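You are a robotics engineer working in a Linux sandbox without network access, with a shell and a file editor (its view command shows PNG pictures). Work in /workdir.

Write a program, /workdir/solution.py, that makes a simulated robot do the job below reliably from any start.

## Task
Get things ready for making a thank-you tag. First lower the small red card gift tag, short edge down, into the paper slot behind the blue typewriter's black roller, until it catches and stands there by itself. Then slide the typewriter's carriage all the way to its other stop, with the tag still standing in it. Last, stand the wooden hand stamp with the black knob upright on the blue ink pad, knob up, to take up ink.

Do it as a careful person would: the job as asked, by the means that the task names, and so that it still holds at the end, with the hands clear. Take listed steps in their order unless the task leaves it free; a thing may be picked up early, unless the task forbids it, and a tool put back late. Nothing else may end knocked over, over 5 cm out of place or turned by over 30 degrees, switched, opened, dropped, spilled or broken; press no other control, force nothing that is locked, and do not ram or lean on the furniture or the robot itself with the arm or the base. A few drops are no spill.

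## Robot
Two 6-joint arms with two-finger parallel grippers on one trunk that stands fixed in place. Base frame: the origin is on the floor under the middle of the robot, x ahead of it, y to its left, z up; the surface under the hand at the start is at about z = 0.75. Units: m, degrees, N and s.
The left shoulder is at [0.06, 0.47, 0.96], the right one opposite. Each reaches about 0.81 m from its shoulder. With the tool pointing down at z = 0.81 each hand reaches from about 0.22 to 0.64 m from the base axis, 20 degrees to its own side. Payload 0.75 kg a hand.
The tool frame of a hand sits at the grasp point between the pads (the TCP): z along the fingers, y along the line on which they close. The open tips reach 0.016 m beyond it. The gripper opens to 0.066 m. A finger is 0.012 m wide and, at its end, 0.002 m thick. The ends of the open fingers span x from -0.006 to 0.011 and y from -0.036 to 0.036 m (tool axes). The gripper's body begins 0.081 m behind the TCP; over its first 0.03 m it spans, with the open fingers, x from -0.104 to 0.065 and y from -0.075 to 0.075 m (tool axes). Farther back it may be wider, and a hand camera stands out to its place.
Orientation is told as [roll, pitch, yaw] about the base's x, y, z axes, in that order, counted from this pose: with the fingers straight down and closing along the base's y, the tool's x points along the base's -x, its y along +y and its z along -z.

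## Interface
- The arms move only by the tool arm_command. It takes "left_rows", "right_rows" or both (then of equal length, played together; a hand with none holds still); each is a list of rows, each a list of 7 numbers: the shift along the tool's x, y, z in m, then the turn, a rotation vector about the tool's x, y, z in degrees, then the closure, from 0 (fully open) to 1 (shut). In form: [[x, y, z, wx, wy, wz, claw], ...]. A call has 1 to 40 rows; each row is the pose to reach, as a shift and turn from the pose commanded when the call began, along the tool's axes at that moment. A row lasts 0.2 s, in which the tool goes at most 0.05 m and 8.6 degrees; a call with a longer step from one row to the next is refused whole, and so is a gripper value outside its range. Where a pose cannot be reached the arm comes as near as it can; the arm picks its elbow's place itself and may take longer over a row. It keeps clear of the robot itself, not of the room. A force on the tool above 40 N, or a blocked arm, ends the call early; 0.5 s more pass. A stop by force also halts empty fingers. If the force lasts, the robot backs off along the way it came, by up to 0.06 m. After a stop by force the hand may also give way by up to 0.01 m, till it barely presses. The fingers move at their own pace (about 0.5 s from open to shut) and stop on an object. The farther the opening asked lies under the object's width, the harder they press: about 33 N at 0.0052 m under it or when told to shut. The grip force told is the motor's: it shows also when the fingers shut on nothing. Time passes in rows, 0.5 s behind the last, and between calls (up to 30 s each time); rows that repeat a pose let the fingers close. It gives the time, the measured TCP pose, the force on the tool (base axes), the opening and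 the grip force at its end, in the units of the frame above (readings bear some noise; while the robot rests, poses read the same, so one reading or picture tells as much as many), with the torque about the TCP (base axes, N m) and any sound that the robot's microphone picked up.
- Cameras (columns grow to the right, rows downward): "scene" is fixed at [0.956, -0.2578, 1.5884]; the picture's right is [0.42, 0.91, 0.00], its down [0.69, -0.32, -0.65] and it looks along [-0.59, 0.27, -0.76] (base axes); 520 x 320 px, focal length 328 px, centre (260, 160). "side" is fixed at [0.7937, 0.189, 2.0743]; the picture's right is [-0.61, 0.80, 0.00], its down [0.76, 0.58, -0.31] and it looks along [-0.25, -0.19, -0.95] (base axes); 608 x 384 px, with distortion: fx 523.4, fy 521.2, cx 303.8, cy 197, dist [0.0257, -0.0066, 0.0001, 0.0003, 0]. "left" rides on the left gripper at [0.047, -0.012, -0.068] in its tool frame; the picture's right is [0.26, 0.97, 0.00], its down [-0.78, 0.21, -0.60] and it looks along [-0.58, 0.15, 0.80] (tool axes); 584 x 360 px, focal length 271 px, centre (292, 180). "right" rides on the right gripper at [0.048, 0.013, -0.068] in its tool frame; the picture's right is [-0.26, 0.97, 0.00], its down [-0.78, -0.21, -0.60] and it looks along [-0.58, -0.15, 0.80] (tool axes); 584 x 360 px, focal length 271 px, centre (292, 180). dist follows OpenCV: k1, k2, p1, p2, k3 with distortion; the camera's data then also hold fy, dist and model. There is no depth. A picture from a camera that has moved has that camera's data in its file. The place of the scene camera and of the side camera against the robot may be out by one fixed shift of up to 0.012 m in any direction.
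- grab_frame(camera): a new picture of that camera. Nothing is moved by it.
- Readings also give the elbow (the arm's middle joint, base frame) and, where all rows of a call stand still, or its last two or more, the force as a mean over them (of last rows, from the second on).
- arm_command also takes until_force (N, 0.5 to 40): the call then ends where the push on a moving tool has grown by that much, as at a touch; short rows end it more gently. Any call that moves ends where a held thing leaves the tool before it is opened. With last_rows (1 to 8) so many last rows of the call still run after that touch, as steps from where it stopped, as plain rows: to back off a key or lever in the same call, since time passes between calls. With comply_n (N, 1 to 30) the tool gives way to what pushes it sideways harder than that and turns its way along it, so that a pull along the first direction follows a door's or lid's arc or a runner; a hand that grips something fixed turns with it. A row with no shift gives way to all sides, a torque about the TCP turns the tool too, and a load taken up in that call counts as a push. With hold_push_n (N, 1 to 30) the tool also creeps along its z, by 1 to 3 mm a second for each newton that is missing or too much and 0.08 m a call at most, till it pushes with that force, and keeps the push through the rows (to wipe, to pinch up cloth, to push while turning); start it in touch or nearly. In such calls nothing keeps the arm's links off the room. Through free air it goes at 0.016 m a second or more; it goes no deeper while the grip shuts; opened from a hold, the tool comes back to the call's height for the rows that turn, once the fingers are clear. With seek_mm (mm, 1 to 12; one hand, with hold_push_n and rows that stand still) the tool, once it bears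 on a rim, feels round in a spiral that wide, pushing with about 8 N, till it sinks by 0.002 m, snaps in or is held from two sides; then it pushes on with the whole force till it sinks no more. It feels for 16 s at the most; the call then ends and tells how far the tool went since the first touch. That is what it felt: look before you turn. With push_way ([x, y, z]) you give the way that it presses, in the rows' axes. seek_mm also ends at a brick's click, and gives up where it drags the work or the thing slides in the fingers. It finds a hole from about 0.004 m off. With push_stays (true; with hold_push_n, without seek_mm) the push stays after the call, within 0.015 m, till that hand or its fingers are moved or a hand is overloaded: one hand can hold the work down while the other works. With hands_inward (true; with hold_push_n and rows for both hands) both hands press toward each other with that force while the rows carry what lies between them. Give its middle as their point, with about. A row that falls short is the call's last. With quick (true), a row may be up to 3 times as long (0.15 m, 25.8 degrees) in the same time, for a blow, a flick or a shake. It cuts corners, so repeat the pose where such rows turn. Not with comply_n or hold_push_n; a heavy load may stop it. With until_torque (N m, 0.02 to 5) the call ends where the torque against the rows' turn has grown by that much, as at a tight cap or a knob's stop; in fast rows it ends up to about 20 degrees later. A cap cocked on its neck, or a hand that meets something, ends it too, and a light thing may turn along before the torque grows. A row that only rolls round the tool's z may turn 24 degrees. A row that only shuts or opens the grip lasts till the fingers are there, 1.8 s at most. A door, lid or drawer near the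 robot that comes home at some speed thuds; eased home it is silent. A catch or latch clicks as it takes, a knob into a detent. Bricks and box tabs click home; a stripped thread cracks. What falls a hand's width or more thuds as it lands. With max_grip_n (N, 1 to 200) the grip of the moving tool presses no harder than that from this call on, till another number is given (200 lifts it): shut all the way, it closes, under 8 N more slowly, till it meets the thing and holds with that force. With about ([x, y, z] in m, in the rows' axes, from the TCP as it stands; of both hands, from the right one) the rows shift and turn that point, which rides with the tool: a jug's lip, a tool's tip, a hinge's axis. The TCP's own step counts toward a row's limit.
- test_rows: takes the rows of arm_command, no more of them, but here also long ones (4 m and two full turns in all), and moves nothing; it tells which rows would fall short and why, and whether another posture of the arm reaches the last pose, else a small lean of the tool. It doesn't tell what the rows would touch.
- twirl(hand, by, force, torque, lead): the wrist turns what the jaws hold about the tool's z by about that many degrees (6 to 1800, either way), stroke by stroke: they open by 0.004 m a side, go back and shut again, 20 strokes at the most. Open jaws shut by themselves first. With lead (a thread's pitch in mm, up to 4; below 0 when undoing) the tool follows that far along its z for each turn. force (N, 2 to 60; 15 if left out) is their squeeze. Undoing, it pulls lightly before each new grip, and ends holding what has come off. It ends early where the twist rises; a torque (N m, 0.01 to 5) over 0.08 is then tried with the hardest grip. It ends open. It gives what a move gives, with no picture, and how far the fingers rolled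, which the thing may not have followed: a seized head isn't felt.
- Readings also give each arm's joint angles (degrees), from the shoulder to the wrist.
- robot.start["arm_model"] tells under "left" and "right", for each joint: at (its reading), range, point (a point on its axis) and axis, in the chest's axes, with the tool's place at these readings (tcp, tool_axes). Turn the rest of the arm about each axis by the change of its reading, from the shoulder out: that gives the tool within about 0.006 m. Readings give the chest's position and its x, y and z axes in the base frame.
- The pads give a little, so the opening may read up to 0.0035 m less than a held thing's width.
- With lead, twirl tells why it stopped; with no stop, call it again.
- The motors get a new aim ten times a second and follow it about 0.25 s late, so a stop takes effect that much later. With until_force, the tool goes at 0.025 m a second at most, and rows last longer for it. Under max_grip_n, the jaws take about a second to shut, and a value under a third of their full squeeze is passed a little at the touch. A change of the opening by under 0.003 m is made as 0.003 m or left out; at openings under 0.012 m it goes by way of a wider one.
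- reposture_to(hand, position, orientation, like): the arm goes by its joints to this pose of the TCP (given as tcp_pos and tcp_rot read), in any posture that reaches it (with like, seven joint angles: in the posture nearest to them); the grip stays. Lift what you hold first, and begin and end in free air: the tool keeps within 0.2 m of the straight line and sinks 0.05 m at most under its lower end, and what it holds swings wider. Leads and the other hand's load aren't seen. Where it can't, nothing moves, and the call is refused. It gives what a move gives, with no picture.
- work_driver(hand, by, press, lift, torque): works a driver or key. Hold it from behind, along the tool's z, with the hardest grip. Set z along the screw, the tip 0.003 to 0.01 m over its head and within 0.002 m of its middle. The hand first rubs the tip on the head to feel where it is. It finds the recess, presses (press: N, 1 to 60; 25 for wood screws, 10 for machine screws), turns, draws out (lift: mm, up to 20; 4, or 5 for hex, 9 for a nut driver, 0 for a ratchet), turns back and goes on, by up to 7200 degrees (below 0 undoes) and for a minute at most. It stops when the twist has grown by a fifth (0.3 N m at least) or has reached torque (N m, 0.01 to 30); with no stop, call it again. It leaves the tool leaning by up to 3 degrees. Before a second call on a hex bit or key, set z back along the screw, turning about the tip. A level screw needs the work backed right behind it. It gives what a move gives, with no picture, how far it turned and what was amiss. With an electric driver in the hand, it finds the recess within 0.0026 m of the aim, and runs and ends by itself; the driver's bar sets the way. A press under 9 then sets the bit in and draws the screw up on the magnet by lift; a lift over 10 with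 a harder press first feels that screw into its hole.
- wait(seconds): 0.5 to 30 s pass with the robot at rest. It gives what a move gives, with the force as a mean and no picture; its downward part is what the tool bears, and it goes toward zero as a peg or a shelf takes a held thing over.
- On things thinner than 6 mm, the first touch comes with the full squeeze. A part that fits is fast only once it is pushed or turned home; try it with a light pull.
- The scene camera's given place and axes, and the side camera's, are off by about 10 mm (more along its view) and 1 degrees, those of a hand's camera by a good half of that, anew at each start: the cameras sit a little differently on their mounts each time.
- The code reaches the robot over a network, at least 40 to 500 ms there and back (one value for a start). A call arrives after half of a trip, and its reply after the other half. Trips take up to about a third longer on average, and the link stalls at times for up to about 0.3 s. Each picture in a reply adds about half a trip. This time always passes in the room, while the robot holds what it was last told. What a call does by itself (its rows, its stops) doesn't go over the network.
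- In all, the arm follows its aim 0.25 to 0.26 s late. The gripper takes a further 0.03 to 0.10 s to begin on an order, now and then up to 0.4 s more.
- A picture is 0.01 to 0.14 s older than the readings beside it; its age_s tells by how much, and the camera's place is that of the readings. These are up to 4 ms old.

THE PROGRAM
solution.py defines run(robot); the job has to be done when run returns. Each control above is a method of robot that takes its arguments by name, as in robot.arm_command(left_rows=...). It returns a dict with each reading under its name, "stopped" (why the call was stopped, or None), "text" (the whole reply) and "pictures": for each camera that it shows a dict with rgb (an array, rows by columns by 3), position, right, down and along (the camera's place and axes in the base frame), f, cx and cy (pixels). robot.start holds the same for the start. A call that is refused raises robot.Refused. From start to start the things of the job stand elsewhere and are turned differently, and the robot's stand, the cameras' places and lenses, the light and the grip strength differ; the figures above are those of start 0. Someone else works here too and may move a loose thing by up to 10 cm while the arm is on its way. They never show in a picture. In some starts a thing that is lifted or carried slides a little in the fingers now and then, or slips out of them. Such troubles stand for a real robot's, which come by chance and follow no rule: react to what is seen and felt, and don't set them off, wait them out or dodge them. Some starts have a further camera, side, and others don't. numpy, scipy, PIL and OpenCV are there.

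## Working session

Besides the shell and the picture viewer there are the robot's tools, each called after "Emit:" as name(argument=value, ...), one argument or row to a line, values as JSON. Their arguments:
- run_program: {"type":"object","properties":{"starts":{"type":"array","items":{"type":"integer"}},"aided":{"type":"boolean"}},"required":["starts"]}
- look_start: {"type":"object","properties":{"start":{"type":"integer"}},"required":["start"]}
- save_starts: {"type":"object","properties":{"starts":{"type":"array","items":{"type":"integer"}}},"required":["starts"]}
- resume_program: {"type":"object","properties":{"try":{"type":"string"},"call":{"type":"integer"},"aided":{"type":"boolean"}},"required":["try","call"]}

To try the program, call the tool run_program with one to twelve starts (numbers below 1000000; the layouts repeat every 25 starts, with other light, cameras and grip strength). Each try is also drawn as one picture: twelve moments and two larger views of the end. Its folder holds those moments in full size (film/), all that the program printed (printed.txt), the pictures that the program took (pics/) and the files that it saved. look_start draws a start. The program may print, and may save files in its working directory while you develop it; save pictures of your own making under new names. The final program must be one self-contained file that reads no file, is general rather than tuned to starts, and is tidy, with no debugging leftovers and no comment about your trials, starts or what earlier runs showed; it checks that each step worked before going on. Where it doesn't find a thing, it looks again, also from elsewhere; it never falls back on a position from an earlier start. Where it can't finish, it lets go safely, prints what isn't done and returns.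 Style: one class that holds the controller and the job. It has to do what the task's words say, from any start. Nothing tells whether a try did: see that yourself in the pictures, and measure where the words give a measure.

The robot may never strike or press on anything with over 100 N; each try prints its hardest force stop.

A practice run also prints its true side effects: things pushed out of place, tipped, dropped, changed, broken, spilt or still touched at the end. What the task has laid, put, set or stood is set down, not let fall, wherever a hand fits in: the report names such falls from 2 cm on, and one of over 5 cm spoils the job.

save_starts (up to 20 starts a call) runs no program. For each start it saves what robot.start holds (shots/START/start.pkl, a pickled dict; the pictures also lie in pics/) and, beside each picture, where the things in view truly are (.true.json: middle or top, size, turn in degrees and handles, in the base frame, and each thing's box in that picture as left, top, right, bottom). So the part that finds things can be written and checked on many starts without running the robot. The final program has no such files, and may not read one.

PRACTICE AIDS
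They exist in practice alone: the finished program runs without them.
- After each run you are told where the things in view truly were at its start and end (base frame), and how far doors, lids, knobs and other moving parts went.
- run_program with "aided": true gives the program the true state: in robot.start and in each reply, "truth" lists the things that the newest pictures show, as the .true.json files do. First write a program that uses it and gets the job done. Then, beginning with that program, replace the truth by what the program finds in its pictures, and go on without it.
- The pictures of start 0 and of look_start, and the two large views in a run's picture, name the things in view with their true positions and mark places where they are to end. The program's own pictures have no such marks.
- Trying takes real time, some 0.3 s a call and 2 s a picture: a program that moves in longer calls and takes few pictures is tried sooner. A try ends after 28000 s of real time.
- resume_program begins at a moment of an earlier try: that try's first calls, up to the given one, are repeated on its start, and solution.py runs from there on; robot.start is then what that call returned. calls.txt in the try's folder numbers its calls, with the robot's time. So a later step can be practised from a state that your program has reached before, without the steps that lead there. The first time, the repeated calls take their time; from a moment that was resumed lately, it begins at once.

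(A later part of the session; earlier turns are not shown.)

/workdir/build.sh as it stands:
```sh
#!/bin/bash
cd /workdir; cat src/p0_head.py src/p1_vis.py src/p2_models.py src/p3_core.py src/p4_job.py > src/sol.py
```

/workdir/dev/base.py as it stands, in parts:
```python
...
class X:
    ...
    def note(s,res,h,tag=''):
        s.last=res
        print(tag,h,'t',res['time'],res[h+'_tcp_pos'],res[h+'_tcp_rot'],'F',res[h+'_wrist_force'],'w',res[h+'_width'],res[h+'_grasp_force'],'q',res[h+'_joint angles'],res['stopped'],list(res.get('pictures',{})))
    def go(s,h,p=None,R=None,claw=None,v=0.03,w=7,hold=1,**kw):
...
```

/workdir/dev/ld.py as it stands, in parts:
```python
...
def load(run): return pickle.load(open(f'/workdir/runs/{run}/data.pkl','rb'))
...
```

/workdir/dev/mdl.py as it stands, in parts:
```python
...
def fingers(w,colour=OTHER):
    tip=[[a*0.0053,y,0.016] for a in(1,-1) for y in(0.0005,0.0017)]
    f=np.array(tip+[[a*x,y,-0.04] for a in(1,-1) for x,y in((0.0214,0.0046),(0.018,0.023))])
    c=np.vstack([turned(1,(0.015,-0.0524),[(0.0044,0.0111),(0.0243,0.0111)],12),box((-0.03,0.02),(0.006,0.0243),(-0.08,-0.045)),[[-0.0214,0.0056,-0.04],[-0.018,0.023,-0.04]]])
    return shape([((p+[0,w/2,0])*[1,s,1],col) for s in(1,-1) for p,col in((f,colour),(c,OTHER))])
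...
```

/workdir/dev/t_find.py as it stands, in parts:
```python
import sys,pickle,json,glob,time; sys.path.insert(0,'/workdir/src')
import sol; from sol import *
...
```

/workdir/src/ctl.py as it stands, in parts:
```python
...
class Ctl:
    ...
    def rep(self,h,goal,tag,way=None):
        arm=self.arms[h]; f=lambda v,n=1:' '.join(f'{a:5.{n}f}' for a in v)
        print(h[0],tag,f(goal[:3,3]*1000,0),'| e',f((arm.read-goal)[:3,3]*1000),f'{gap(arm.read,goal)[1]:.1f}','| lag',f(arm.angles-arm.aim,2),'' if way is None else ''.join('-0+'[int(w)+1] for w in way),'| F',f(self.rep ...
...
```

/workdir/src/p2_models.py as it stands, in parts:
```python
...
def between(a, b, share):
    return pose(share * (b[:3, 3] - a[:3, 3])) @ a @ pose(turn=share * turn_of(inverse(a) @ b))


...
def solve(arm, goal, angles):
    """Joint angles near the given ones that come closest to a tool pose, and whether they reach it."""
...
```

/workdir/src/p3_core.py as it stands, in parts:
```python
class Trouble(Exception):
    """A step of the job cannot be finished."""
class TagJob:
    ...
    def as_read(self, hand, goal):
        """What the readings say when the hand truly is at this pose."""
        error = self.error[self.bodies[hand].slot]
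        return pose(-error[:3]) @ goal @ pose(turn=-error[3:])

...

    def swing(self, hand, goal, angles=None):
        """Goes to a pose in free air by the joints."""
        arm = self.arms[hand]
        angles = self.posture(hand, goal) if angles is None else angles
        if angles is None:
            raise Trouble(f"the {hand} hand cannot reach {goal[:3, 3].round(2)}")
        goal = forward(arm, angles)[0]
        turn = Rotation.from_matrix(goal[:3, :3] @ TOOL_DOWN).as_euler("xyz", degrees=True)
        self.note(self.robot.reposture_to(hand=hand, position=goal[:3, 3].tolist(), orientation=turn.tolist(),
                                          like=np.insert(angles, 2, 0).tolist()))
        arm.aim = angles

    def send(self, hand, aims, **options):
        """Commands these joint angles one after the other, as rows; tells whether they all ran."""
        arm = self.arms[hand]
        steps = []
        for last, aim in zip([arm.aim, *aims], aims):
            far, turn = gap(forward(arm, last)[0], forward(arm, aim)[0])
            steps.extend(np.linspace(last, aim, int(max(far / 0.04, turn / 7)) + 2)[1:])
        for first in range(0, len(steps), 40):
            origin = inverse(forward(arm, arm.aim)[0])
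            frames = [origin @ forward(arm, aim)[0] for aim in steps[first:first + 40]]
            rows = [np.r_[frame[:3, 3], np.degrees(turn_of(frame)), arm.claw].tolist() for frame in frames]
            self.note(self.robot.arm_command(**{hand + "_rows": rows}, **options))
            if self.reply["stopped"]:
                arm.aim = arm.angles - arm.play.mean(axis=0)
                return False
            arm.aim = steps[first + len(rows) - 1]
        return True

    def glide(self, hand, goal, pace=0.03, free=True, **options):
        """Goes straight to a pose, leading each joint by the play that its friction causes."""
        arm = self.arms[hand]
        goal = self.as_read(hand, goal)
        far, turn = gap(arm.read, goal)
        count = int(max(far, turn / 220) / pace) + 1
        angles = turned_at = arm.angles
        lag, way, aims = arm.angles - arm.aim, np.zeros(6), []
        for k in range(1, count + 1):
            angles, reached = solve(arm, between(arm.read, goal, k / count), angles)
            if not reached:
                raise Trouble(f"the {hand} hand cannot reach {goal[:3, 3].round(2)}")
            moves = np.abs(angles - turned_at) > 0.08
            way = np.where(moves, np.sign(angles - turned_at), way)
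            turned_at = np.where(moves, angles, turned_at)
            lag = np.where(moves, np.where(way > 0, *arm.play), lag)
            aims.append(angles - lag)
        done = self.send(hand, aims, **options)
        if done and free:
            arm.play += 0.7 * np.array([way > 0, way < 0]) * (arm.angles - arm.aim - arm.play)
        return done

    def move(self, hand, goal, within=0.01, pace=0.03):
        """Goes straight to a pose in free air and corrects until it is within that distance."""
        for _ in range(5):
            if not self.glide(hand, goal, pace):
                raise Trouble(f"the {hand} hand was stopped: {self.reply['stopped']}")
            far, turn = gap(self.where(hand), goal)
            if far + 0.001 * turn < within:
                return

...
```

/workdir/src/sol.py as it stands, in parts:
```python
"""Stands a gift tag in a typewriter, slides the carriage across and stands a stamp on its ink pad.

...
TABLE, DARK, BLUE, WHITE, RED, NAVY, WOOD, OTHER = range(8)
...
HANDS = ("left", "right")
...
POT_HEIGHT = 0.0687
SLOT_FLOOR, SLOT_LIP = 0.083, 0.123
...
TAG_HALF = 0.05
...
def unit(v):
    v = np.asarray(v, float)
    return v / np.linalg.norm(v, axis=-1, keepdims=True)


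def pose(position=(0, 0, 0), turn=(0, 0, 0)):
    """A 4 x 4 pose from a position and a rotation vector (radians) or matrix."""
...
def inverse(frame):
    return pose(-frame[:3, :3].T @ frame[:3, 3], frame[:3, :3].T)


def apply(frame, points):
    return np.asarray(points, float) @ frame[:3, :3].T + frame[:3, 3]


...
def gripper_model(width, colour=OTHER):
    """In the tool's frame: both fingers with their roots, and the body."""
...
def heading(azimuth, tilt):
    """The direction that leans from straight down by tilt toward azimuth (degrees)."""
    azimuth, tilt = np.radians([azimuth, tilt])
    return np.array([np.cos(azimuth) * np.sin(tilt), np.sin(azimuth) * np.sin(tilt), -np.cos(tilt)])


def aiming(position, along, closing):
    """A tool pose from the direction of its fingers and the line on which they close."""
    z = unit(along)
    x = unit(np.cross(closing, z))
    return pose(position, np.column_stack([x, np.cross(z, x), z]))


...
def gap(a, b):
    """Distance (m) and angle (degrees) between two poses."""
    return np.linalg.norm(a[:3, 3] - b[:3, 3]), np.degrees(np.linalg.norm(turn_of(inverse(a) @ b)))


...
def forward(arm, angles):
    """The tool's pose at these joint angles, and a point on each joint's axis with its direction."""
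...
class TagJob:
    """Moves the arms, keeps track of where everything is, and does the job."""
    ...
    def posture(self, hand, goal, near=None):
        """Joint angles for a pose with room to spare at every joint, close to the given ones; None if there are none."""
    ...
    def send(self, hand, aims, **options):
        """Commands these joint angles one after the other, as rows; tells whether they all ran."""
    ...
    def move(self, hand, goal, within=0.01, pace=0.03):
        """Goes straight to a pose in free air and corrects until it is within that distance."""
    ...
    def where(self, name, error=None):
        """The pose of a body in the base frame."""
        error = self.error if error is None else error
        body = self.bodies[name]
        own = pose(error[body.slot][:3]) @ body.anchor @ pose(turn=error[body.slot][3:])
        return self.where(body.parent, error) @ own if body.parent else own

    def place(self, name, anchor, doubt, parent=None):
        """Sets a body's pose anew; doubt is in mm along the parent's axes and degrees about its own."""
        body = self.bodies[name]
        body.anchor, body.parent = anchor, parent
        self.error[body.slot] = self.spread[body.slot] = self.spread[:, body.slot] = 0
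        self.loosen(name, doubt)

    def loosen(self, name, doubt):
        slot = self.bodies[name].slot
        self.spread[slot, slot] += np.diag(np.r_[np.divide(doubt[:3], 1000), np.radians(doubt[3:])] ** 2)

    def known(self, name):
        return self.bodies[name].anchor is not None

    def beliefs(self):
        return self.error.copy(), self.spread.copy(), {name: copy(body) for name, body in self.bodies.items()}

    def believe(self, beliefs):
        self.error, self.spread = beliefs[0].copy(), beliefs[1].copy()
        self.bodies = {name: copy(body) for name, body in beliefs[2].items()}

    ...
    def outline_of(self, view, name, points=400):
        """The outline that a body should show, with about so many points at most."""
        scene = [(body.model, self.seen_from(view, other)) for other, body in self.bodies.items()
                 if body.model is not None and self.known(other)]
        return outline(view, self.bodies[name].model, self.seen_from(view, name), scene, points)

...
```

```bash
cd /workdir; cat > src/p4_job.py <<'E'

    def spot(self, view, name, height=0.0):
        """Finds a loose thing in a view, near where it was or anywhere else."""
        if self.known(name):
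            before = self.beliefs()
            self.loosen(name, (8, 8, 0, 0, 0, 5))
            if self.fit(view, name, 0.7):
                return True
            self.believe(before)
        return self.find(view, name, height) > 0

    def see_typewriter(self, view):
        """Fits the typewriter and its carriage to a view."""
        if not (self.known("typewriter") and self.fit(view, "typewriter")) and not self.find(view, "typewriter", 0, 0.68):
            return False
        if not self.known("carriage"):
            self.place("carriage", pose(), (0, 2, 0, 0, 0, 0), "typewriter")
        self.fit(view, "carriage")
        return True

    def viewpoint(self, hand, target, distance, along, closing):
        """The tool pose from which the hand's camera sees a point well, clear of the fingers."""
        tool = aiming((0, 0, 0), along, closing)
        eye = self.bodies[hand + " eye"].anchor[:3, 3]
        return pose(target - apply(tool, eye + distance * unit([-0.38, -5 * eye[1], 1]))) @ tool

    def survey(self):
        for hand, side in zip(HANDS, (1, -1)):
            self.swing(hand, aiming((0.38, side * 0.48, 0.99), heading(180, 15), (0, 1, 0)))
            view = self.picture(hand)
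            self.bodies[hand].model = gripper_model(self.arms[hand].width, DARK)
            self.fit(view, hand)
        view = self.picture("scene")
        self.see_typewriter(view)
        self.spot(view, "tag", POT_HEIGHT)
        self.spot(view, "pad")
        self.swing("right", self.where("typewriter") @ aiming((-0.14, -0.07, 0.25), heading(180, 10), (0, 1, 0)))
        self.see_typewriter(self.picture("right"))

    def tag_in_slot(self, height):
        return self.where("carriage") @ pose((0, -0.01, height + TAG_HALF), (0, np.pi / 2, 0))

    def fetch_tag(self):
        corner = (-0.041, -0.02, 0)
        self.swing("right", self.viewpoint("right", self.where("tag")[:3, 3], 0.22, heading(180, 10), (0, 1, 0)))
        self.spot(self.picture("right"), "tag", POT_HEIGHT)
        for lean in (30, 35, 40, 45, 50):
            held = inverse(aiming(corner, heading(lean, 90), (0, 0, 1)))
            angles = self.posture("right", self.tag_in_slot(SLOT_LIP + 0.03) @ inverse(held))
            if angles is not None and angles[2] > 48:
                break
        print('lean',lean,angles)
        grasp = aiming(corner, heading(lean, 80), (0, 0, 1))
        def goal(back, up):
            return pose((0, 0, up)) @ self.where("tag") @ grasp @ pose((0, 0, -back))
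        self.swing("right", goal(0.08, 0.13))
        self.grip("right", 0.032)
        for back, up in ((0.08, 0.03), (0.04, 0.004)):
            self.move("right", goal(back, up), 0.003)
            self.spot(self.picture("right"), "tag", POT_HEIGHT)
        self.move("right", goal(0, 0.004), 0.002, 0.015)
        self.spot(self.picture("right"), "tag", POT_HEIGHT)
        self.grip("right", 0)
        self.place("tag", held, (3, 0.5, 3, 1.5, 1.5, 3), "right")
        self.move("right", pose((0, 0, 0.05)) @ self.where("right"), pace=0.015)
        self.fit(self.picture("right"), "tag")
        self.move("right", pose((0, 0, 0.17)) @ self.where("right"))

    def carry(self, height):
        return self.tag_in_slot(height) @ inverse(self.where("tag")) @ self.where("right")

    def watch(self, hands=HANDS):
        self.loosen("tag", (1, 0.1, 1, 0.2, 0.2, 1.5))
        for hand in hands:
            view = self.picture(hand)
            self.see_typewriter(view)
            self.fit(view, "tag")

    def insert_tag(self):
        self.swing("left", self.where("carriage") @ aiming((-0.06, 0.2, 0.22), heading(-80, 28), (1, 0.17, 0)))
        self.see_typewriter(self.picture("left"))
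        self.swing("right", pose((0, -0.07, 0)) @ self.carry(SLOT_LIP + 0.07))
        for height in (SLOT_LIP + 0.025, SLOT_LIP + 0.008):
            self.move("right", self.carry(height), 0.002)
            self.watch()
        for k,height in enumerate(np.arange(0.125,0.070,-0.005)):
            self.glide("right", self.carry(height), 0.005, free=False)
            if k in(1,4,7,10): self.watch()
        self.grip("right",0.03)
        self.picture("right"); self.picture("left")
        self.move("right", self.where("right") @ pose((0,0,-0.06)), pace=0.015)
        self.picture("right"); self.picture("left")

    def run(self):
        self.survey()
        self.fetch_tag()
        self.insert_tag()


def run(robot):
    TagJob(robot).run()
E
cat > dev/dbg.py <<'E'
import sys,pickle,traceback; sys.path.insert(0,'/workdir/src')
import sol; from sol import *
f=lambda v,n=1:' '.join(f'{a:5.{n}f}' for a in v)
def draw(v,lines,g=0.75):
    im=(255*(v.rgb[...,::-1]/255)**g).astype(np.uint8); im=cv2.resize(im,None,fx=2,fy=2,interpolation=cv2.INTER_CUBIC)
    for px,c in lines:
        for p in px: cv2.circle(im,tuple(int(round(a*8)) for a in (p+.5)*2-.5),9,c,-1,cv2.LINE_AA,3)
    return im
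class Dbg(TagJob):
    def __init__(s,robot):
        s.L=open('log.txt','w'); s.n=0; s.depth=0; s.views=[]; s.cur=None
        super().__init__(robot)
    def log(s,*a): print(*a,file=s.L,flush=True)
    def note(s,r):
        super().note(r)
        t=r.get('text','')
        extra=[l for l in t.split('\n') if l and not l.startswith(('time','left_','right_','chest','truth'))]
        if extra and s.n: s.log('   TEXT',extra[:4])
    def flush(s):
        if s.cur is not None:
            v,lines=s.cur; im=draw(v,list(lines.values())); cv2.putText(im,f'{s.n} {v.eye}',(4,24),0,.8,(0,255,0),2); cv2.imwrite(f'v{s.n:02d}.jpg',im); s.cur=None
    def picture(s,c):
        s.flush(); v=super().picture(c); s.n+=1; s.cur=(v,{}); s.log(f'PIC {s.n} {c}')
        s.views.append(dict(cam=c,rgb=v.rgb.astype(np.uint8),f=v.f,centre=v.centre,stated=v.stated,beliefs=s.beliefs(),widths={h:a.width for h,a in s.arms.items()}))
        return v
    def rel(s,name):
        b=s.bodies[name]; W=s.where(name); out=f'{f(W[:3,3]*1000)} rot {f(Rotation.from_matrix(W[:3,:3]).as_euler("xyz",degrees=True))}' if name!='tag' or b.parent is None else ''
        if name in HANDS: out='eye '+f(s.error[s.bodies[name+' eye'].slot]*[1e3,1e3,1e3,57.3,57.3,57.3])
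        if name=='carriage': out=f'travel {(inverse(s.where("typewriter"))@W)[1,3]*1000:.1f}'
        if name in('tag','stamp') and b.parent: out+=' err '+f(s.error[b.slot]*[1e3,1e3,1e3,57.3,57.3,57.3])
        if name=='tag' and b.parent and s.known('carriage'):
            T=inverse(s.where('carriage'))@W; out+=' | foot '+f(apply(T,[0.05,0,0])*1000)+' tilt '+f(np.degrees([T[0,0],T[1,0],T[0,1]]))
        return out
    def said(s,kind,view,name,sh):
        h=view.eye.split()[0]; b=s.bodies[h if h in HANDS else view.eye]
        s.log(f'   {kind} {name:10s} {sh:.2f}',s.rel(name) if s.known(name) else '','| hand',f(s.error[b.slot]*[1e3,1e3,1e3,57.3,57.3,57.3]))
        if s.known(name) and s.cur is not None and view is s.cur[0]: s.cur[1][name]=(s.outline_of(view,name).pixels,(0,255,0) if sh else (255,0,255))
    def fit(s,view,name,*a,**k):
        sh=super().fit(view,name,*a,**k)
        if not s.depth: s.said('fit ',view,name,sh)
        return sh
    def find(s,view,name,*a,**k):
        s.depth+=1; sh=super().find(view,name,*a,**k); s.depth-=1; s.said('find',view,name,sh); return sh
    def rep(s,h,goal,tag):
        arm=s.arms[h]
        s.log(h[0],tag,f(goal[:3,3]*1000,0),'| e',f((s.where(h)-goal)[:3,3]*1000),f'{gap(s.where(h),goal)[1]:.1f}','| q',f(arm.angles,0),'| lag',f(arm.angles-arm.aim,2),'| F',f(arm.force,0),f"t {s.reply['time']:.0f}",s.reply['stopped'] or '')
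    def glide(s,h,goal,*a,**k):
        r=super().glide(h,goal,*a,**k); s.rep(h,goal,'glide'); return r
    def swing(s,h,goal,*a,**k):
        r=super().swing(h,goal,*a,**k); s.rep(h,goal,'swing'); return r
    def grip(s,h,w,**k):
        r=super().grip(h,w,**k); s.log(h[0],'grip',w,s.arms[h].width,s.reply[h+'_grasp_force'],'F',f(s.arms[h].force,0),s.reply['stopped'] or ''); return r
def run(robot):
    j=Dbg(robot)
    try: j.run()
    except Exception: traceback.print_exc(file=j.L); traceback.print_exc(file=sys.stdout)
    finally:
        j.flush(); j.L.close(); pickle.dump(dict(views=j.views,start={k:v for k,v in robot.start.items()}),open('views.pkl','wb'))
E
cat > solution.py <<'E'
import sys; sys.path.insert(0,'/workdir/dev')
from dbg import run
E
./build.sh
```

```text
(no output)
```

Emit:
run_program(
  starts=[8],
)

```text
start 8: the program ran to its end; ended at 42 s after 29 calls; force stops 0; side effects: tag is still touched; typewriter carriage was not taken as far as it goes; picture: runs/008_start8/film.png
truly, at the start (base frame, m): gift tag middle [0.53, -0.33, 0.819], turned -90.0 degrees; typewriter paper slot top [0.486, -0.05, 0.833], turned -90.0 degrees; typewriter carriage middle [0.469, -0.048, 0.846], slid to 0.0 (shut 0.0, open 0.09); thanks stamp middle [0.333, 0.181, 0.784], turned -110.0 degrees; blue ink pad middle [0.519, 0.255, 0.757], turned -25.0 degrees; digit 6 key middle [0.328, -0.05, 0.819], slid to -0.0 (shut 0.0, open 0.009); digit 7 key middle [0.328, -0.073, 0.819], slid to -0.0 (shut 0.0, open 0.009); digit 5 key middle [0.328, -0.028, 0.819], slid to -0.0 (shut 0.0, open 0.009); digit 8 key middle [0.328, -0.095, 0.819], slid to -0.0 (shut 0.0, open 0.009); digit 4 key middle [0.328, -0.005, 0.819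], slid to -0.0 (shut 0.0, open 0.009); digit 9 key middle [0.328, -0.118, 0.819], slid to -0.0 (shut 0.0, open 0.009); letter y key middle [0.307, -0.061, 0.81], slid to -0.0 (shut 0.0, open 0.009); letter t key middle [0.307, -0.039, 0.81], slid to -0.0 (shut 0.0, open 0.009); letter u key middle [0.307, -0.084, 0.81], slid to -0.0 (shut 0.0, open 0.009); letter r key middle [0.307, -0.016, 0.81], slid to -0.0 (shut 0.0, open 0.009); letter i key middle [0.307, -0.106, 0.81], slid to -0.0 (shut 0.0, open 0.009)
truly, at the end (base frame, m): gift tag middle [0.527, -0.328, 1.041], turned -89.0 degrees; typewriter paper slot top [0.486, -0.05, 0.833], turned -90.0 degrees; typewriter carriage middle [0.469, -0.048, 0.846], slid to 0.0 (shut 0.0, open 0.09); thanks stamp middle [0.333, 0.181, 0.784], turned -110.0 degrees; blue ink pad middle [0.519, 0.255, 0.757], turned -25.0 degrees; digit 1 key middle [0.328, 0.062, 0.819], slid to -0.0 (shut 0.0, open 0.009); digit 2 key middle [0.328, 0.04, 0.819], slid to -0.0 (shut 0.0, open 0.009); letter q key middle [0.307, 0.051, 0.81], slid to -0.0 (shut 0.0, open 0.009); digit 3 key middle [0.328, 0.017, 0.819], slid to -0.0 (shut 0.0, open 0.009); letter w key middle [0.307, 0.029, 0.81], slid to -0.0 (shut 0.0, open 0.009); digit 4 key middle [0.328, -0.005, 0.819], slid to -0.0 (shut 0.0, open 0.009); letter a key middle [0.286, 0.04, 0.801], slid to -0.0 (shut 0.0, open 0.009); letter e key middle [0.307, 0.006, 0.81], slid to -0.0 (shut 0.0, open 0.009); digit 5 key middle [0.328, -0.028, 0.819], slid to -0.0 (shut 0.0, open 0.009); letter s key middle [0.286, 0.017, 0.801], slid to -0.0 (shut 0.0, open 0.009); letter r key middle [0.307, -0.016, 0.81], slid to -0.0 (shut 0.0, open 0.009)
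truly, parts that move: typewriter carriage slides from 0 (shut) to 90 (open) mm: 0 at the start, 0 to 0 on the way, 0 at the end; digit 6 key slides from 0 (shut) to 9 (open) mm: -0 at the start, -0 to -0 on the way, -0 at the end; digit 7 key slides from 0 (shut) to 9 (open) mm: -0 at the start, -0 to -0 on the way, -0 at the end; digit 5 key slides from 0 (shut) to 9 (open) mm: -0 at the start, -0 to -0 on the way, -0 at the end; digit 8 key slides from 0 (shut) to 9 (open) mm: -0 at the start, -0 to -0 on the way, -0 at the end; digit 4 key slides from 0 (shut) to 9 (open) mm: -0 at the start, -0 to -0 on the way, -0 at the end; digit 9 key slides from 0 (shut) to 9 (open) mm: -0 at the start, -0 to -0 on the way, -0 at the end; letter y key slides from 0 (shut) to 9 (open) mm: -0 at the start, -0 to -0 on the way, -0 at the end
lean 30 [ 34.23926119  34.25406162  56.5846661   24.67522403  72.87296411
 115.62623663]
Traceback (most recent call last):
  File "/workdir/dev/dbg.py", line 55, in run
    try: j.run()
         ~~~~~^^
  File "/workdir/src/sol.py", line 754, in run
    self.insert_tag()
    ~~~~~~~~~~~~~~~^^
  File "/workdir/src/sol.py", line 739, in insert_tag
    self.swing("right", pose((0, -0.07, 0)) @ self.carry(SLOT_LIP + 0.07))
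    ~~~~~~~~~~^^^^^^^^^^^^^^^^^^^^^^^^^^^^^^^^^^^^^^^^^^^^^^^^^^^^^^^^^^^^
  File "/workdir/dev/dbg.py", line 50, in swing
    r=super().swing(h,goal,*a,**k); s.rep(h,goal,'swing'); return r
  File "/workdir/src/sol.py", line 463, in swing
    self.note(self.robot.reposture_to(hand=hand, position=goal[:3, 3].tolist(), orientation=turn.tolist(),
              ~~~~~~~~~~~~~~~~~~~~~~~^^^^^^^^^^^^^^^^^^^^^^^^^^^^^^^^^^^^^^^^^^^^^^^^^^^^^^^^^^^^^^^^^^^^^
Refused: it found no way there; nothing moved
```

```bash
cd /workdir; cat $(ls -d runs/* | tail -1)/log.txt
```

```text
l swing   380   480   990 | e   0.5  -1.9  -0.2 0.3 | q    -1     4   100    -0    91    -1 | lag  0.32  0.22 -0.21  0.03  0.19  0.50 | F     2    -1     8 t 2 
PIC 1 left
   fit  left       0.99 eye  -5.2  -3.3   4.0  -0.8  -0.2  -0.4 | hand  -0.0   0.0   0.0  -0.0  -0.0  -0.0
r swing   380  -480   990 | e   1.5   2.1 -10.5 1.8 | q    -1     6   100    -1    91    -1 | lag  0.47  1.94 -0.10 -0.14 -0.04  0.36 | F    18     1     2 t 5 
PIC 2 right
   fit  right      0.94 eye  -3.0  -0.8  -5.1  -0.8   0.0   0.3 | hand  -0.0  -0.0  -0.0  -0.0  -0.0  -0.0
PIC 3 scene
   find typewriter 0.91 487.7 -47.1 749.9 rot   0.0  -0.2  -0.4 | hand  15.3   8.5   5.0   0.5   0.4  -0.5
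   fit  carriage   0.93 travel -0.4 | hand  11.4   9.5  13.0  -0.0   0.2  -0.0
   find tag        0.94 532.6 -329.3 818.7 rot  -0.0  -0.0  -0.2 | hand  11.1   9.1  13.0  -0.0   0.2  -0.0
   find pad        0.99 528.4 258.3 749.6 rot   0.0  -0.0 154.6 | hand  10.7   7.9  15.2  -0.1   0.2  -0.1
r swing   349  -116  1000 | e  -0.8  -3.1  -6.2 1.1 | q    47    25    68     7    94    48 | lag -0.04  0.22  0.87 -0.36 -0.06  0.04 | F   -15   -16    -6 t 13 
PIC 4 right
   fit  typewriter 0.99 490.4 -49.4 750.2 rot   0.1  -0.0  -0.4 | hand  -0.4   1.8  -1.8   0.4   0.8   5.1
   fit  carriage   0.93 travel -0.2 | hand  -0.0   1.4  -2.1   0.2   1.1   5.2
r swing   528  -330   960 | e  -3.2   0.7  -6.6 1.0 | q    16    35    60     3    96    11 | lag  0.20  0.21  0.99 -0.05 -0.27  0.43 | F   -22    -6    -5 t 16 
PIC 5 right
   fit  tag        1.00 533.1 -330.1 818.2 rot  -0.0   0.0  -0.7 | hand   0.2   1.3  -1.1   0.2   0.9   5.2
r swing   423  -388   962 | e   1.7   0.3  -9.5 1.8 | q    -4    -1   154   -39   -56   102 | lag  0.18  1.47 -0.40 -0.06  0.78  0.11 | F    14     2    -9 t 20 
   TEXT ["right joints allow a turn about the tool's z of: [70.0, -270.0]"]
r grip 0.032 0.032 0.1 F    11    -1    -8 
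   TEXT ["right joints allow a turn about the tool's z of: [90.0, -260.0]"]
r glide   423  -388   862 | e   1.4   0.7   2.6 0.4 | q    -4    28   153   -32   -81    84 | lag  0.39 -0.32  0.92  0.16  0.38  0.31 | F    -6     0    11 t 24 
   TEXT ["right joints allow a turn about the tool's z of: [90.0, -260.0]"]
r glide   423  -388   862 | e  -0.2   0.6  -0.5 0.2 | q    -4    28   153   -32   -81    84 | lag  0.53  0.00 -0.18  0.62  0.08  0.07 | F     6    -2     3 t 24 
PIC 6 right
   fit  tag        0.94 528.1 -324.8 818.2 rot   0.0  -0.0   0.6 | hand   1.1   0.2  -0.9   0.8   0.4   4.4
   TEXT ["right joints allow a turn about the tool's z of: [90.0, -260.0]"]
r glide   453  -365   829 | e   1.5  -1.9  -0.1 0.1 | q     1    38   144   -29   -82    85 | lag -0.72  0.03  0.62 -0.55  0.31 -0.04 | F    -6    -2    11 t 26 
PIC 7 right
   fit  tag        0.99 526.8 -325.9 818.2 rot   0.0  -0.0   0.6 | hand   1.2   0.3  -2.3   0.7   0.3   4.4
   TEXT ["right joints allow a turn about the tool's z of: [80.0, -260.0]"]
r glide   486  -346   822 | e  -0.6   1.4  -1.4 0.3 | q     6    39   137   -25   -77    87 | lag -0.36  0.25  0.66 -0.35 -0.38  0.03 | F    -8    -3     9 t 28 
   TEXT ["right joints allow a turn about the tool's z of: [80.0, -260.0]"]
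r glide   486  -346   822 | e   2.4  -2.9  -2.0 0.7 | q     5    39   137   -25   -77    87 | lag  0.23  2.35  0.31  0.12 -0.00  0.02 | F    -5     1   -10 t 29 
   TEXT ["right joints allow a turn about the tool's z of: [80.0, -260.0]"]
r glide   486  -346   822 | e   0.9   2.6   0.9 0.5 | q     6    39   137   -26   -77    87 | lag -0.19  2.26 -0.53  0.21  0.35  0.04 | F     6     0   -11 t 30 
   TEXT ["right joints allow a turn about the tool's z of: [80.0, -260.0]"]
r glide   486  -346   822 | e   1.7  -0.4   1.3 0.3 | q     5    39   137   -25   -77    87 | lag  0.31  2.15 -0.64 -0.13  0.40  0.15 | F     9     1   -16 t 31 
   TEXT ["right joints allow a turn about the tool's z of: [80.0, -260.0]"]
r glide   486  -346   822 | e   1.2  -1.4   0.6 0.4 | q     5    39   137   -25   -77    87 | lag  0.19  0.13 -0.67  0.47  0.42  0.19 | F     8     0     5 t 32 
PIC 8 right
   fit  tag        0.98 527.5 -325.9 818.2 rot   0.0   0.0   1.0 | hand   1.2   0.3  -1.7   0.7   0.3   4.3
   TEXT ["right joints allow a turn about the tool's z of: [80.0, -260.0]"]
r grip 0 0.0011 30.9 F     4    -0     4 
   TEXT ["right joints allow a turn about the tool's z of: [80.0, -260.0]"]
r glide   486  -347   873 | e  -2.4   0.3  -1.8 0.8 | q     5    27   140   -28   -69    92 | lag -0.24  2.14 -0.39 -0.52  0.04  0.36 | F     8     2   -15 t 36 
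PIC 9 right
   fit  tag        1.00  err   1.0   0.2   0.7   0.1  -0.2   0.1 | foot  84.7 -274.3 105.3 tilt  56.6   1.3  -2.1 | hand   1.2   0.3  -1.7   0.7   0.3   4.3
   TEXT ["right joints allow a turn about the tool's z of: [50.0, -290.0]"]
r glide   484  -347  1042 | e  -0.5   0.3   3.5 0.4 | q     5    -8   136   -46   -37   121 | lag -0.23  1.74  0.55 -0.57  0.03  0.46 | F    -0    -2   -11 t 38 
l swing   432   151   971 | e  -2.8   4.1  -7.3 1.7 | q    33    15    92    24    57   -58 | lag -0.03  0.30  0.56 -0.80  0.54  0.79 | F   -13     9    -1 t 40 
PIC 10 left
   fit  typewriter 0.88 489.7 -48.9 751.0 rot   0.1  -0.0  -0.2 | hand   1.7  -0.6  -6.9  -3.6   4.2   6.5
   fit  carriage   0.86 travel -0.3 | hand   2.0  -0.6  -7.2  -3.5   4.2   6.5
Traceback (most recent call last):
  File "/workdir/dev/dbg.py", line 55, in run
    try: j.run()
         ~~~~~^^
  File "/workdir/src/sol.py", line 754, in run
    self.insert_tag()
    ~~~~~~~~~~~~~~~^^
  File "/workdir/src/sol.py", line 739, in insert_tag
    self.swing("right", pose((0, -0.07, 0)) @ self.carry(SLOT_LIP + 0.07))
    ~~~~~~~~~~^^^^^^^^^^^^^^^^^^^^^^^^^^^^^^^^^^^^^^^^^^^^^^^^^^^^^^^^^^^^
  File "/workdir/dev/dbg.py", line 50, in swing
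    r=super().swing(h,goal,*a,**k); s.rep(h,goal,'swing'); return r
  File "/workdir/src/sol.py", line 463, in swing
    self.note(self.robot.reposture_to(hand=hand, position=goal[:3, 3].tolist(), orientation=turn.tolist(),
              ~~~~~~~~~~~~~~~~~~~~~~~^^^^^^^^^^^^^^^^^^^^^^^^^^^^^^^^^^^^^^^^^^^^^^^^^^^^^^^^^^^^^^^^^^^^^
Refused: it found no way there; nothing moved
```

```bash
cd /workdir; cat > /tmp/t.py <<'E'
import sys,pickle; sys.path.insert(0,'/workdir/src')
from sol import *
np.set_printoptions(precision=3,suppress=True)
D=pickle.load(open('runs/008_start8/views.pkl','rb'))
j=TagJob(SimpleNamespace(start=D['start'])); j.believe(D['views'][-1]['beliefs']); arm=j.arms['right']
arm.angles=np.array([5,-8,136,-46,-37,121.])
g=pose((0, -0.07, 0)) @ j.carry(SLOT_LIP + 0.07); q=j.posture('right',g); print(g,q)
for a in np.linspace(arm.angles,q,8): print(a,forward(arm,a)[0][:3,3])
E
python /tmp/t.py; wc -l src/*.py; cat runs/008_start8/calls.txt | tail -5
```

```text
[[ 0.006  1.    -0.001  0.49 ]
 [ 0.866 -0.005  0.5   -0.151]
 [ 0.499 -0.004 -0.866  1.035]
 [ 0.     0.     0.     1.   ]] [ 27.26   24.835  64.627  26.567  76.749 110.401]
[  5.  -8. 136. -46. -37. 121.] [ 0.481 -0.346  1.048]
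[  8.18   -3.309 125.804 -35.633 -20.75  119.486] [ 0.533 -0.36   1.05 ]
[ 11.36    1.381 115.608 -25.267  -4.5   117.972] [ 0.566 -0.362  1.045]
[ 14.54    6.072 105.411 -14.9    11.749 116.458] [ 0.583 -0.345  1.034]
[ 17.72   10.763  95.215  -4.533  27.999 114.944] [ 0.583 -0.311  1.023]
[ 20.9    15.454  85.019   5.833  44.249 113.43 ] [ 0.567 -0.261  1.016]
[ 24.08   20.144  74.823  16.2    60.499 111.915] [ 0.535 -0.205  1.02 ]
[ 27.26   24.835  64.627  26.567  76.749 110.401] [ 0.489 -0.151  1.037]
  118 src/ctl.py
   39 src/p0_head.py
  191 src/p1_vis.py
  159 src/p2_models.py
  268 src/p3_core.py
  101 src/p4_job.py
  758 src/sol.py
 1634 total
24 35.8 s arm_command
25 36.1 s grab_frame
26 38.4 s arm_command
27 40.1 s reposture_to
28 40.4 s grab_frame
```

```bash
cd /workdir; cat > solution.py <<'E'
import sys,pickle; sys.path.insert(0,'/workdir/src')
from sol import *
np.set_printoptions(precision=1,suppress=True,linewidth=200)
def run(robot):
    st=pickle.load(open('/workdir/runs/008_start8/views.pkl','rb'))['start']; st.update({k:v for k,v in robot.start.items() if k!='pictures'})
    j=TagJob(SimpleNamespace(start=st)); j.robot=robot; arm=j.arms['right']; arm.claw=1.0
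    arm.aim=arm.angles-np.array([-0.23,1.74,0.55,-0.57,0.03,0.46])
    q0=arm.angles; q1=np.array([27.26,24.835,64.627,26.567,76.749,110.401])
    def sw(q,tag):
        t=j.reply['time']
        try: j.swing('right',None,q); print(tag,'ok',arm.angles,j.reply['time']-t); return True
        except robot.Refused as e: print(tag,'refused',e)
    if sw(q1,'direct'): sw(q0,'back')
    for s in(0.25,0.5,0.75,1,0.5,0): sw(q0+s*(q1-q0),s)
    print('rows')
    for a,b in((q0,q1),(q1,q0)):
        t=j.reply['time']; j.send('right',list(np.linspace(a,b,25)[1:])); print(arm.angles,j.reply['time']-t,j.reply['stopped'],j.reply['text'][:150] if j.reply['stopped'] else '')
E
```

```text
(no output)
```

Emit:
resume_program(
  try="008_start8",
  call=27,
)

```text
start 8: the program ran to its end; ended at 61 s after 9 calls; force stops 0; side effects: tag is still touched; typewriter carriage was not taken as far as it goes; picture: runs/009_start8/film.png
truly, at the start (base frame, m): gift tag middle [0.53, -0.33, 0.819], turned -90.0 degrees; typewriter paper slot top [0.486, -0.05, 0.833], turned -90.0 degrees; typewriter carriage middle [0.469, -0.048, 0.846], slid to 0.0 (shut 0.0, open 0.09); thanks stamp middle [0.333, 0.181, 0.784], turned -110.0 degrees; blue ink pad middle [0.519, 0.255, 0.757], turned -25.0 degrees; digit 6 key middle [0.328, -0.05, 0.819], slid to -0.0 (shut 0.0, open 0.009); digit 7 key middle [0.328, -0.073, 0.819], slid to -0.0 (shut 0.0, open 0.009); digit 5 key middle [0.328, -0.028, 0.819], slid to -0.0 (shut 0.0, open 0.009); digit 8 key middle [0.328, -0.095, 0.819], slid to -0.0 (shut 0.0, open 0.009); digit 4 key middle [0.328, -0.005, 0.819], slid to -0.0 (shut 0.0, open 0.009); digit 9 key middle [0.328, -0.118, 0.819], slid to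 -0.0 (shut 0.0, open 0.009); letter y key middle [0.307, -0.061, 0.81], slid to -0.0 (shut 0.0, open 0.009); letter t key middle [0.307, -0.039, 0.81], slid to -0.0 (shut 0.0, open 0.009); letter u key middle [0.307, -0.084, 0.81], slid to -0.0 (shut 0.0, open 0.009); letter r key middle [0.307, -0.016, 0.81], slid to -0.0 (shut 0.0, open 0.009); letter i key middle [0.307, -0.106, 0.81], slid to -0.0 (shut 0.0, open 0.009)
truly, at the end (base frame, m): gift tag middle [0.53, -0.327, 1.023], turned -89.0 degrees; typewriter paper slot top [0.486, -0.05, 0.833], turned -90.0 degrees; typewriter carriage middle [0.469, -0.048, 0.846], slid to 0.0 (shut 0.0, open 0.09); thanks stamp middle [0.333, 0.181, 0.784], turned -110.0 degrees; blue ink pad middle [0.519, 0.255, 0.757], turned -25.0 degrees; digit 1 key middle [0.328, 0.062, 0.819], slid to -0.0 (shut 0.0, open 0.009); digit 2 key middle [0.328, 0.04, 0.819], slid to -0.0 (shut 0.0, open 0.009); letter q key middle [0.307, 0.051, 0.81], slid to -0.0 (shut 0.0, open 0.009); digit 3 key middle [0.328, 0.017, 0.819], slid to -0.0 (shut 0.0, open 0.009); letter w key middle [0.307, 0.029, 0.81], slid to -0.0 (shut 0.0, open 0.009); digit 4 key middle [0.328, -0.005, 0.819], slid to -0.0 (shut 0.0, open 0.009); letter e key middle [0.307, 0.006, 0.81], slid to -0.0 (shut 0.0, open 0.009); digit 5 key middle [0.328, -0.028, 0.819], slid to -0.0 (shut 0.0, open 0.009); letter s key middle [0.286, 0.017, 0.801], slid to -0.0 (shut 0.0, open 0.009); letter r key middle [0.307, -0.016, 0.81], slid to -0.0 (shut 0.0, open 0.009); gum arabic pot middle [0.529, -0.33, 0.784], turned -90.0 degrees
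truly, parts that move: typewriter carriage slides from 0 (shut) to 90 (open) mm: 0 at the start, 0 to 0 on the way, 0 at the end; digit 6 key slides from 0 (shut) to 9 (open) mm: -0 at the start, -0 to -0 on the way, -0 at the end; digit 7 key slides from 0 (shut) to 9 (open) mm: -0 at the start, -0 to -0 on the way, -0 at the end; digit 5 key slides from 0 (shut) to 9 (open) mm: -0 at the start, -0 to -0 on the way, -0 at the end; digit 8 key slides from 0 (shut) to 9 (open) mm: -0 at the start, -0 to -0 on the way, -0 at the end; digit 4 key slides from 0 (shut) to 9 (open) mm: -0 at the start, -0 to -0 on the way, -0 at the end; digit 9 key slides from 0 (shut) to 9 (open) mm: -0 at the start, -0 to -0 on the way, -0 at the end; letter y key slides from 0 (shut) to 9 (open) mm: -0 at the start, -0 to -0 on the way, -0 at the end
direct refused it found no way there; nothing moved
0.25 ok [ 10.2   0.3 119.2 -28.   -9.1 117.8] 2.0
0.5 ok [ 15.8   8.7 101.2 -10.   19.6 115.4] 1.5
0.75 ok [ 21.5  16.8  83.6   8.   47.8 113.1] 1.3999999999999986
1 ok [ 27.   24.9  65.8  26.2  76.2 110.3] 1.5
0.5 ok [ 16.2  11.   99.8  -9.5  20.7 115.4] 2.1000000000000014
0 refused it found no way there; nothing moved
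rows
[ 27.1  25.4  65.   26.   76.7 110.6] 6.799999999999997 None 
[  5.1  -5.7 135.6 -46.  -36.7 120.4] 5.5 None
```

```bash
cd /workdir; python - <<'E'
s=open('src/p3_core.py').read()
a=s.index('    def swing(self'); b=s.index('    def send(self')
s=s[:a]+s[b:]
a=s.index('    def glide(self'); b=s.index('    def move(self')
s=s[:a]+'''    def follow(self, hand, path, free=True, **options):
        """Takes the joints along a path, leading each by the play that its friction causes."""
        arm = self.arms[hand]
        lag, way, turned_at, aims = arm.angles - arm.aim, np.zeros(6), arm.angles, []
        for angles in path:
            moves = np.abs(angles - turned_at) > 0.08
            way = np.where(moves, np.sign(angles - turned_at), way)
            turned_at = np.where(moves, angles, turned_at)
            lag = np.where(moves, np.where(way > 0, *arm.play), lag)
            aims.append(angles - lag)
        done = self.send(hand, aims, **options)
        if done and free:
            arm.play += 0.6 * np.array([way > 0, way < 0]) * np.clip(arm.angles - arm.aim - arm.play, -1, 1)
        return done

    def swing(self, hand, goal, angles=None):
        """Goes to a pose in free air, with all joints turning evenly."""
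        arm = self.arms[hand]
        angles = self.posture(hand, goal) if angles is None else angles
        if angles is None:
            raise Trouble(f"the {hand} hand cannot reach {goal[:3, 3].round(2)}")
        if not self.follow(hand, np.linspace(arm.angles, angles, int(np.abs(angles - arm.angles).max() / 6) + 2)[1:]):
            raise Trouble(f"the {hand} hand was stopped: {self.reply['stopped']}")

    def glide(self, hand, goal, pace=0.03, **options):
        """Goes straight to a pose, by at most pace a row; tells whether nothing stopped it."""
        arm = self.arms[hand]
        goal, path = self.as_read(hand, goal), [arm.angles]
        far, turn = gap(arm.read, goal)
        for share in np.linspace(0, 1, int(max(far, turn / 220) / pace) + 2)[1:]:
            angles, reached = solve(arm, between(arm.read, goal, share), path[-1])
            if not reached:
                raise Trouble(f"the {hand} hand cannot reach {goal[:3, 3].round(2)}")
            path.append(angles)
        return self.follow(hand, path[1:], **options)

'''+s[b:]
open('src/p3_core.py','w').write(s)
s=open('dev/dbg.py').read()
s=s.replace("'chest','truth'))]","'chest','truth','left joints','right joints'))]")
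open('dev/dbg.py','w').write(s)
E
cat > solution.py <<'E'
import sys; sys.path.insert(0,'/workdir/dev')
from dbg import run
E
./build.sh
```

```text
(no output)
```

Emit:
run_program(
  starts=[8],
)

```text
start 8: the program ran to its end; ended at 63 s after 30 calls; force stops 0; side effects: typewriter carriage was not taken as far as it goes; picture: runs/010_start8/film.png
truly, at the start (base frame, m): gift tag middle [0.53, -0.33, 0.819], turned -90.0 degrees; typewriter paper slot top [0.486, -0.05, 0.833], turned -90.0 degrees; typewriter carriage middle [0.469, -0.048, 0.846], slid to 0.0 (shut 0.0, open 0.09); thanks stamp middle [0.333, 0.181, 0.784], turned -110.0 degrees; blue ink pad middle [0.519, 0.255, 0.757], turned -25.0 degrees; digit 6 key middle [0.328, -0.05, 0.819], slid to -0.0 (shut 0.0, open 0.009); digit 7 key middle [0.328, -0.073, 0.819], slid to -0.0 (shut 0.0, open 0.009); digit 5 key middle [0.328, -0.028, 0.819], slid to -0.0 (shut 0.0, open 0.009); digit 8 key middle [0.328, -0.095, 0.819], slid to -0.0 (shut 0.0, open 0.009); digit 4 key middle [0.328, -0.005, 0.819], slid to -0.0 (shut 0.0, open 0.009); digit 9 key middle [0.328, -0.118, 0.819], slid to -0.0 (shut 0.0, open 0.009); letter y key middle [0.307, -0.061, 0.81], slid to -0.0 (shut 0.0, open 0.009); letter t key middle [0.307, -0.039, 0.81], slid to -0.0 (shut 0.0, open 0.009); letter u key middle [0.307, -0.084, 0.81], slid to -0.0 (shut 0.0, open 0.009); letter r key middle [0.307, -0.016, 0.81], slid to -0.0 (shut 0.0, open 0.009); letter i key middle [0.307, -0.106, 0.81], slid to -0.0 (shut 0.0, open 0.009)
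truly, at the end (base frame, m): gift tag middle [0.53, -0.33, 0.819], turned -90.0 degrees; typewriter paper slot top [0.486, -0.05, 0.833], turned -90.0 degrees; typewriter carriage middle [0.469, -0.048, 0.846], slid to 0.0 (shut 0.0, open 0.09); thanks stamp middle [0.333, 0.181, 0.784], turned -110.0 degrees; blue ink pad middle [0.519, 0.255, 0.757], turned -25.0 degrees; gum arabic pot middle [0.53, -0.33, 0.784], turned -90.0 degrees; digit 0 key middle [0.328, -0.14, 0.819], slid to -0.0 (shut 0.0, open 0.009); letter p key middle [0.307, -0.151, 0.81], slid to -0.0 (shut 0.0, open 0.009); digit 9 key middle [0.328, -0.118, 0.819], slid to -0.0 (shut 0.0, open 0.009); letter o key middle [0.307, -0.129, 0.81], slid to -0.0 (shut 0.0, open 0.009); letter l key middle [0.286, -0.14, 0.801], slid to -0.0 (shut 0.0, open 0.009); digit 8 key middle [0.328, -0.095, 0.819], slid to -0.0 (shut 0.0, open 0.009); letter i key middle [0.307, -0.106, 0.81], slid to -0.0 (shut 0.0, open 0.009)
truly, parts that move: typewriter carriage slides from 0 (shut) to 90 (open) mm: 0 at the start, 0 to 0 on the way, 0 at the end; digit 6 key slides from 0 (shut) to 9 (open) mm: -0 at the start, -0 to -0 on the way, -0 at the end; digit 7 key slides from 0 (shut) to 9 (open) mm: -0 at the start, -0 to -0 on the way, -0 at the end; digit 5 key slides from 0 (shut) to 9 (open) mm: -0 at the start, -0 to -0 on the way, -0 at the end; digit 8 key slides from 0 (shut) to 9 (open) mm: -0 at the start, -0 to -0 on the way, -0 at the end; digit 4 key slides from 0 (shut) to 9 (open) mm: -0 at the start, -0 to -0 on the way, -0 at the end; digit 9 key slides from 0 (shut) to 9 (open) mm: -0 at the start, -0 to -0 on the way, -0 at the end; letter y key slides from 0 (shut) to 9 (open) mm: -0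 at the start, -0 to -0 on the way, -0 at the end
lean 30 [ 34.15771896  34.14509588  56.84538139  24.7211173   72.68008903
 115.54681576]
Traceback (most recent call last):
  File "/workdir/dev/dbg.py", line 55, in run
    try: j.run()
         ~~~~~^^
  File "/workdir/src/sol.py", line 755, in run
    self.fetch_tag()
    ~~~~~~~~~~~~~~^^
  File "/workdir/src/sol.py", line 724, in fetch_tag
    self.move("right", pose((0, 0, 0.05)) @ self.where("right"), pace=0.015)
    ~~~~~~~~~^^^^^^^^^^^^^^^^^^^^^^^^^^^^^^^^^^^^^^^^^^^^^^^^^^^^^^^^^^^^^^^
  File "/workdir/src/sol.py", line 512, in move
    if not self.glide(hand, goal, pace):
           ~~~~~~~~~~^^^^^^^^^^^^^^^^^^
  File "/workdir/dev/dbg.py", line 48, in glide
    r=super().glide(h,goal,*a,**k); s.rep(h,goal,'glide'); return r
  File "/workdir/src/sol.py", line 505, in glide
    raise Trouble(f"the {hand} hand cannot reach {goal[:3, 3].round(2)}")
sol.Trouble: the right hand cannot reach [ 0.56 -0.47  0.92]
```

```bash
cd /workdir; sed -n '/grip 0 /,$p' $(ls -d runs/* | tail -1)/log.txt
```

```text
r grip 0 0.0 24.0 F    -5    -0     4 
Traceback (most recent call last):
  File "/workdir/dev/dbg.py", line 55, in run
    try: j.run()
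         ~~~~~^^
  File "/workdir/src/sol.py", line 755, in run
    self.fetch_tag()
    ~~~~~~~~~~~~~~^^
  File "/workdir/src/sol.py", line 724, in fetch_tag
    self.move("right", pose((0, 0, 0.05)) @ self.where("right"), pace=0.015)
    ~~~~~~~~~^^^^^^^^^^^^^^^^^^^^^^^^^^^^^^^^^^^^^^^^^^^^^^^^^^^^^^^^^^^^^^^
  File "/workdir/src/sol.py", line 512, in move
    if not self.glide(hand, goal, pace):
           ~~~~~~~~~~^^^^^^^^^^^^^^^^^^
  File "/workdir/dev/dbg.py", line 48, in glide
    r=super().glide(h,goal,*a,**k); s.rep(h,goal,'glide'); return r
  File "/workdir/src/sol.py", line 505, in glide
    raise Trouble(f"the {hand} hand cannot reach {goal[:3, 3].round(2)}")
sol.Trouble: the right hand cannot reach [ 0.56 -0.47  0.92]
```

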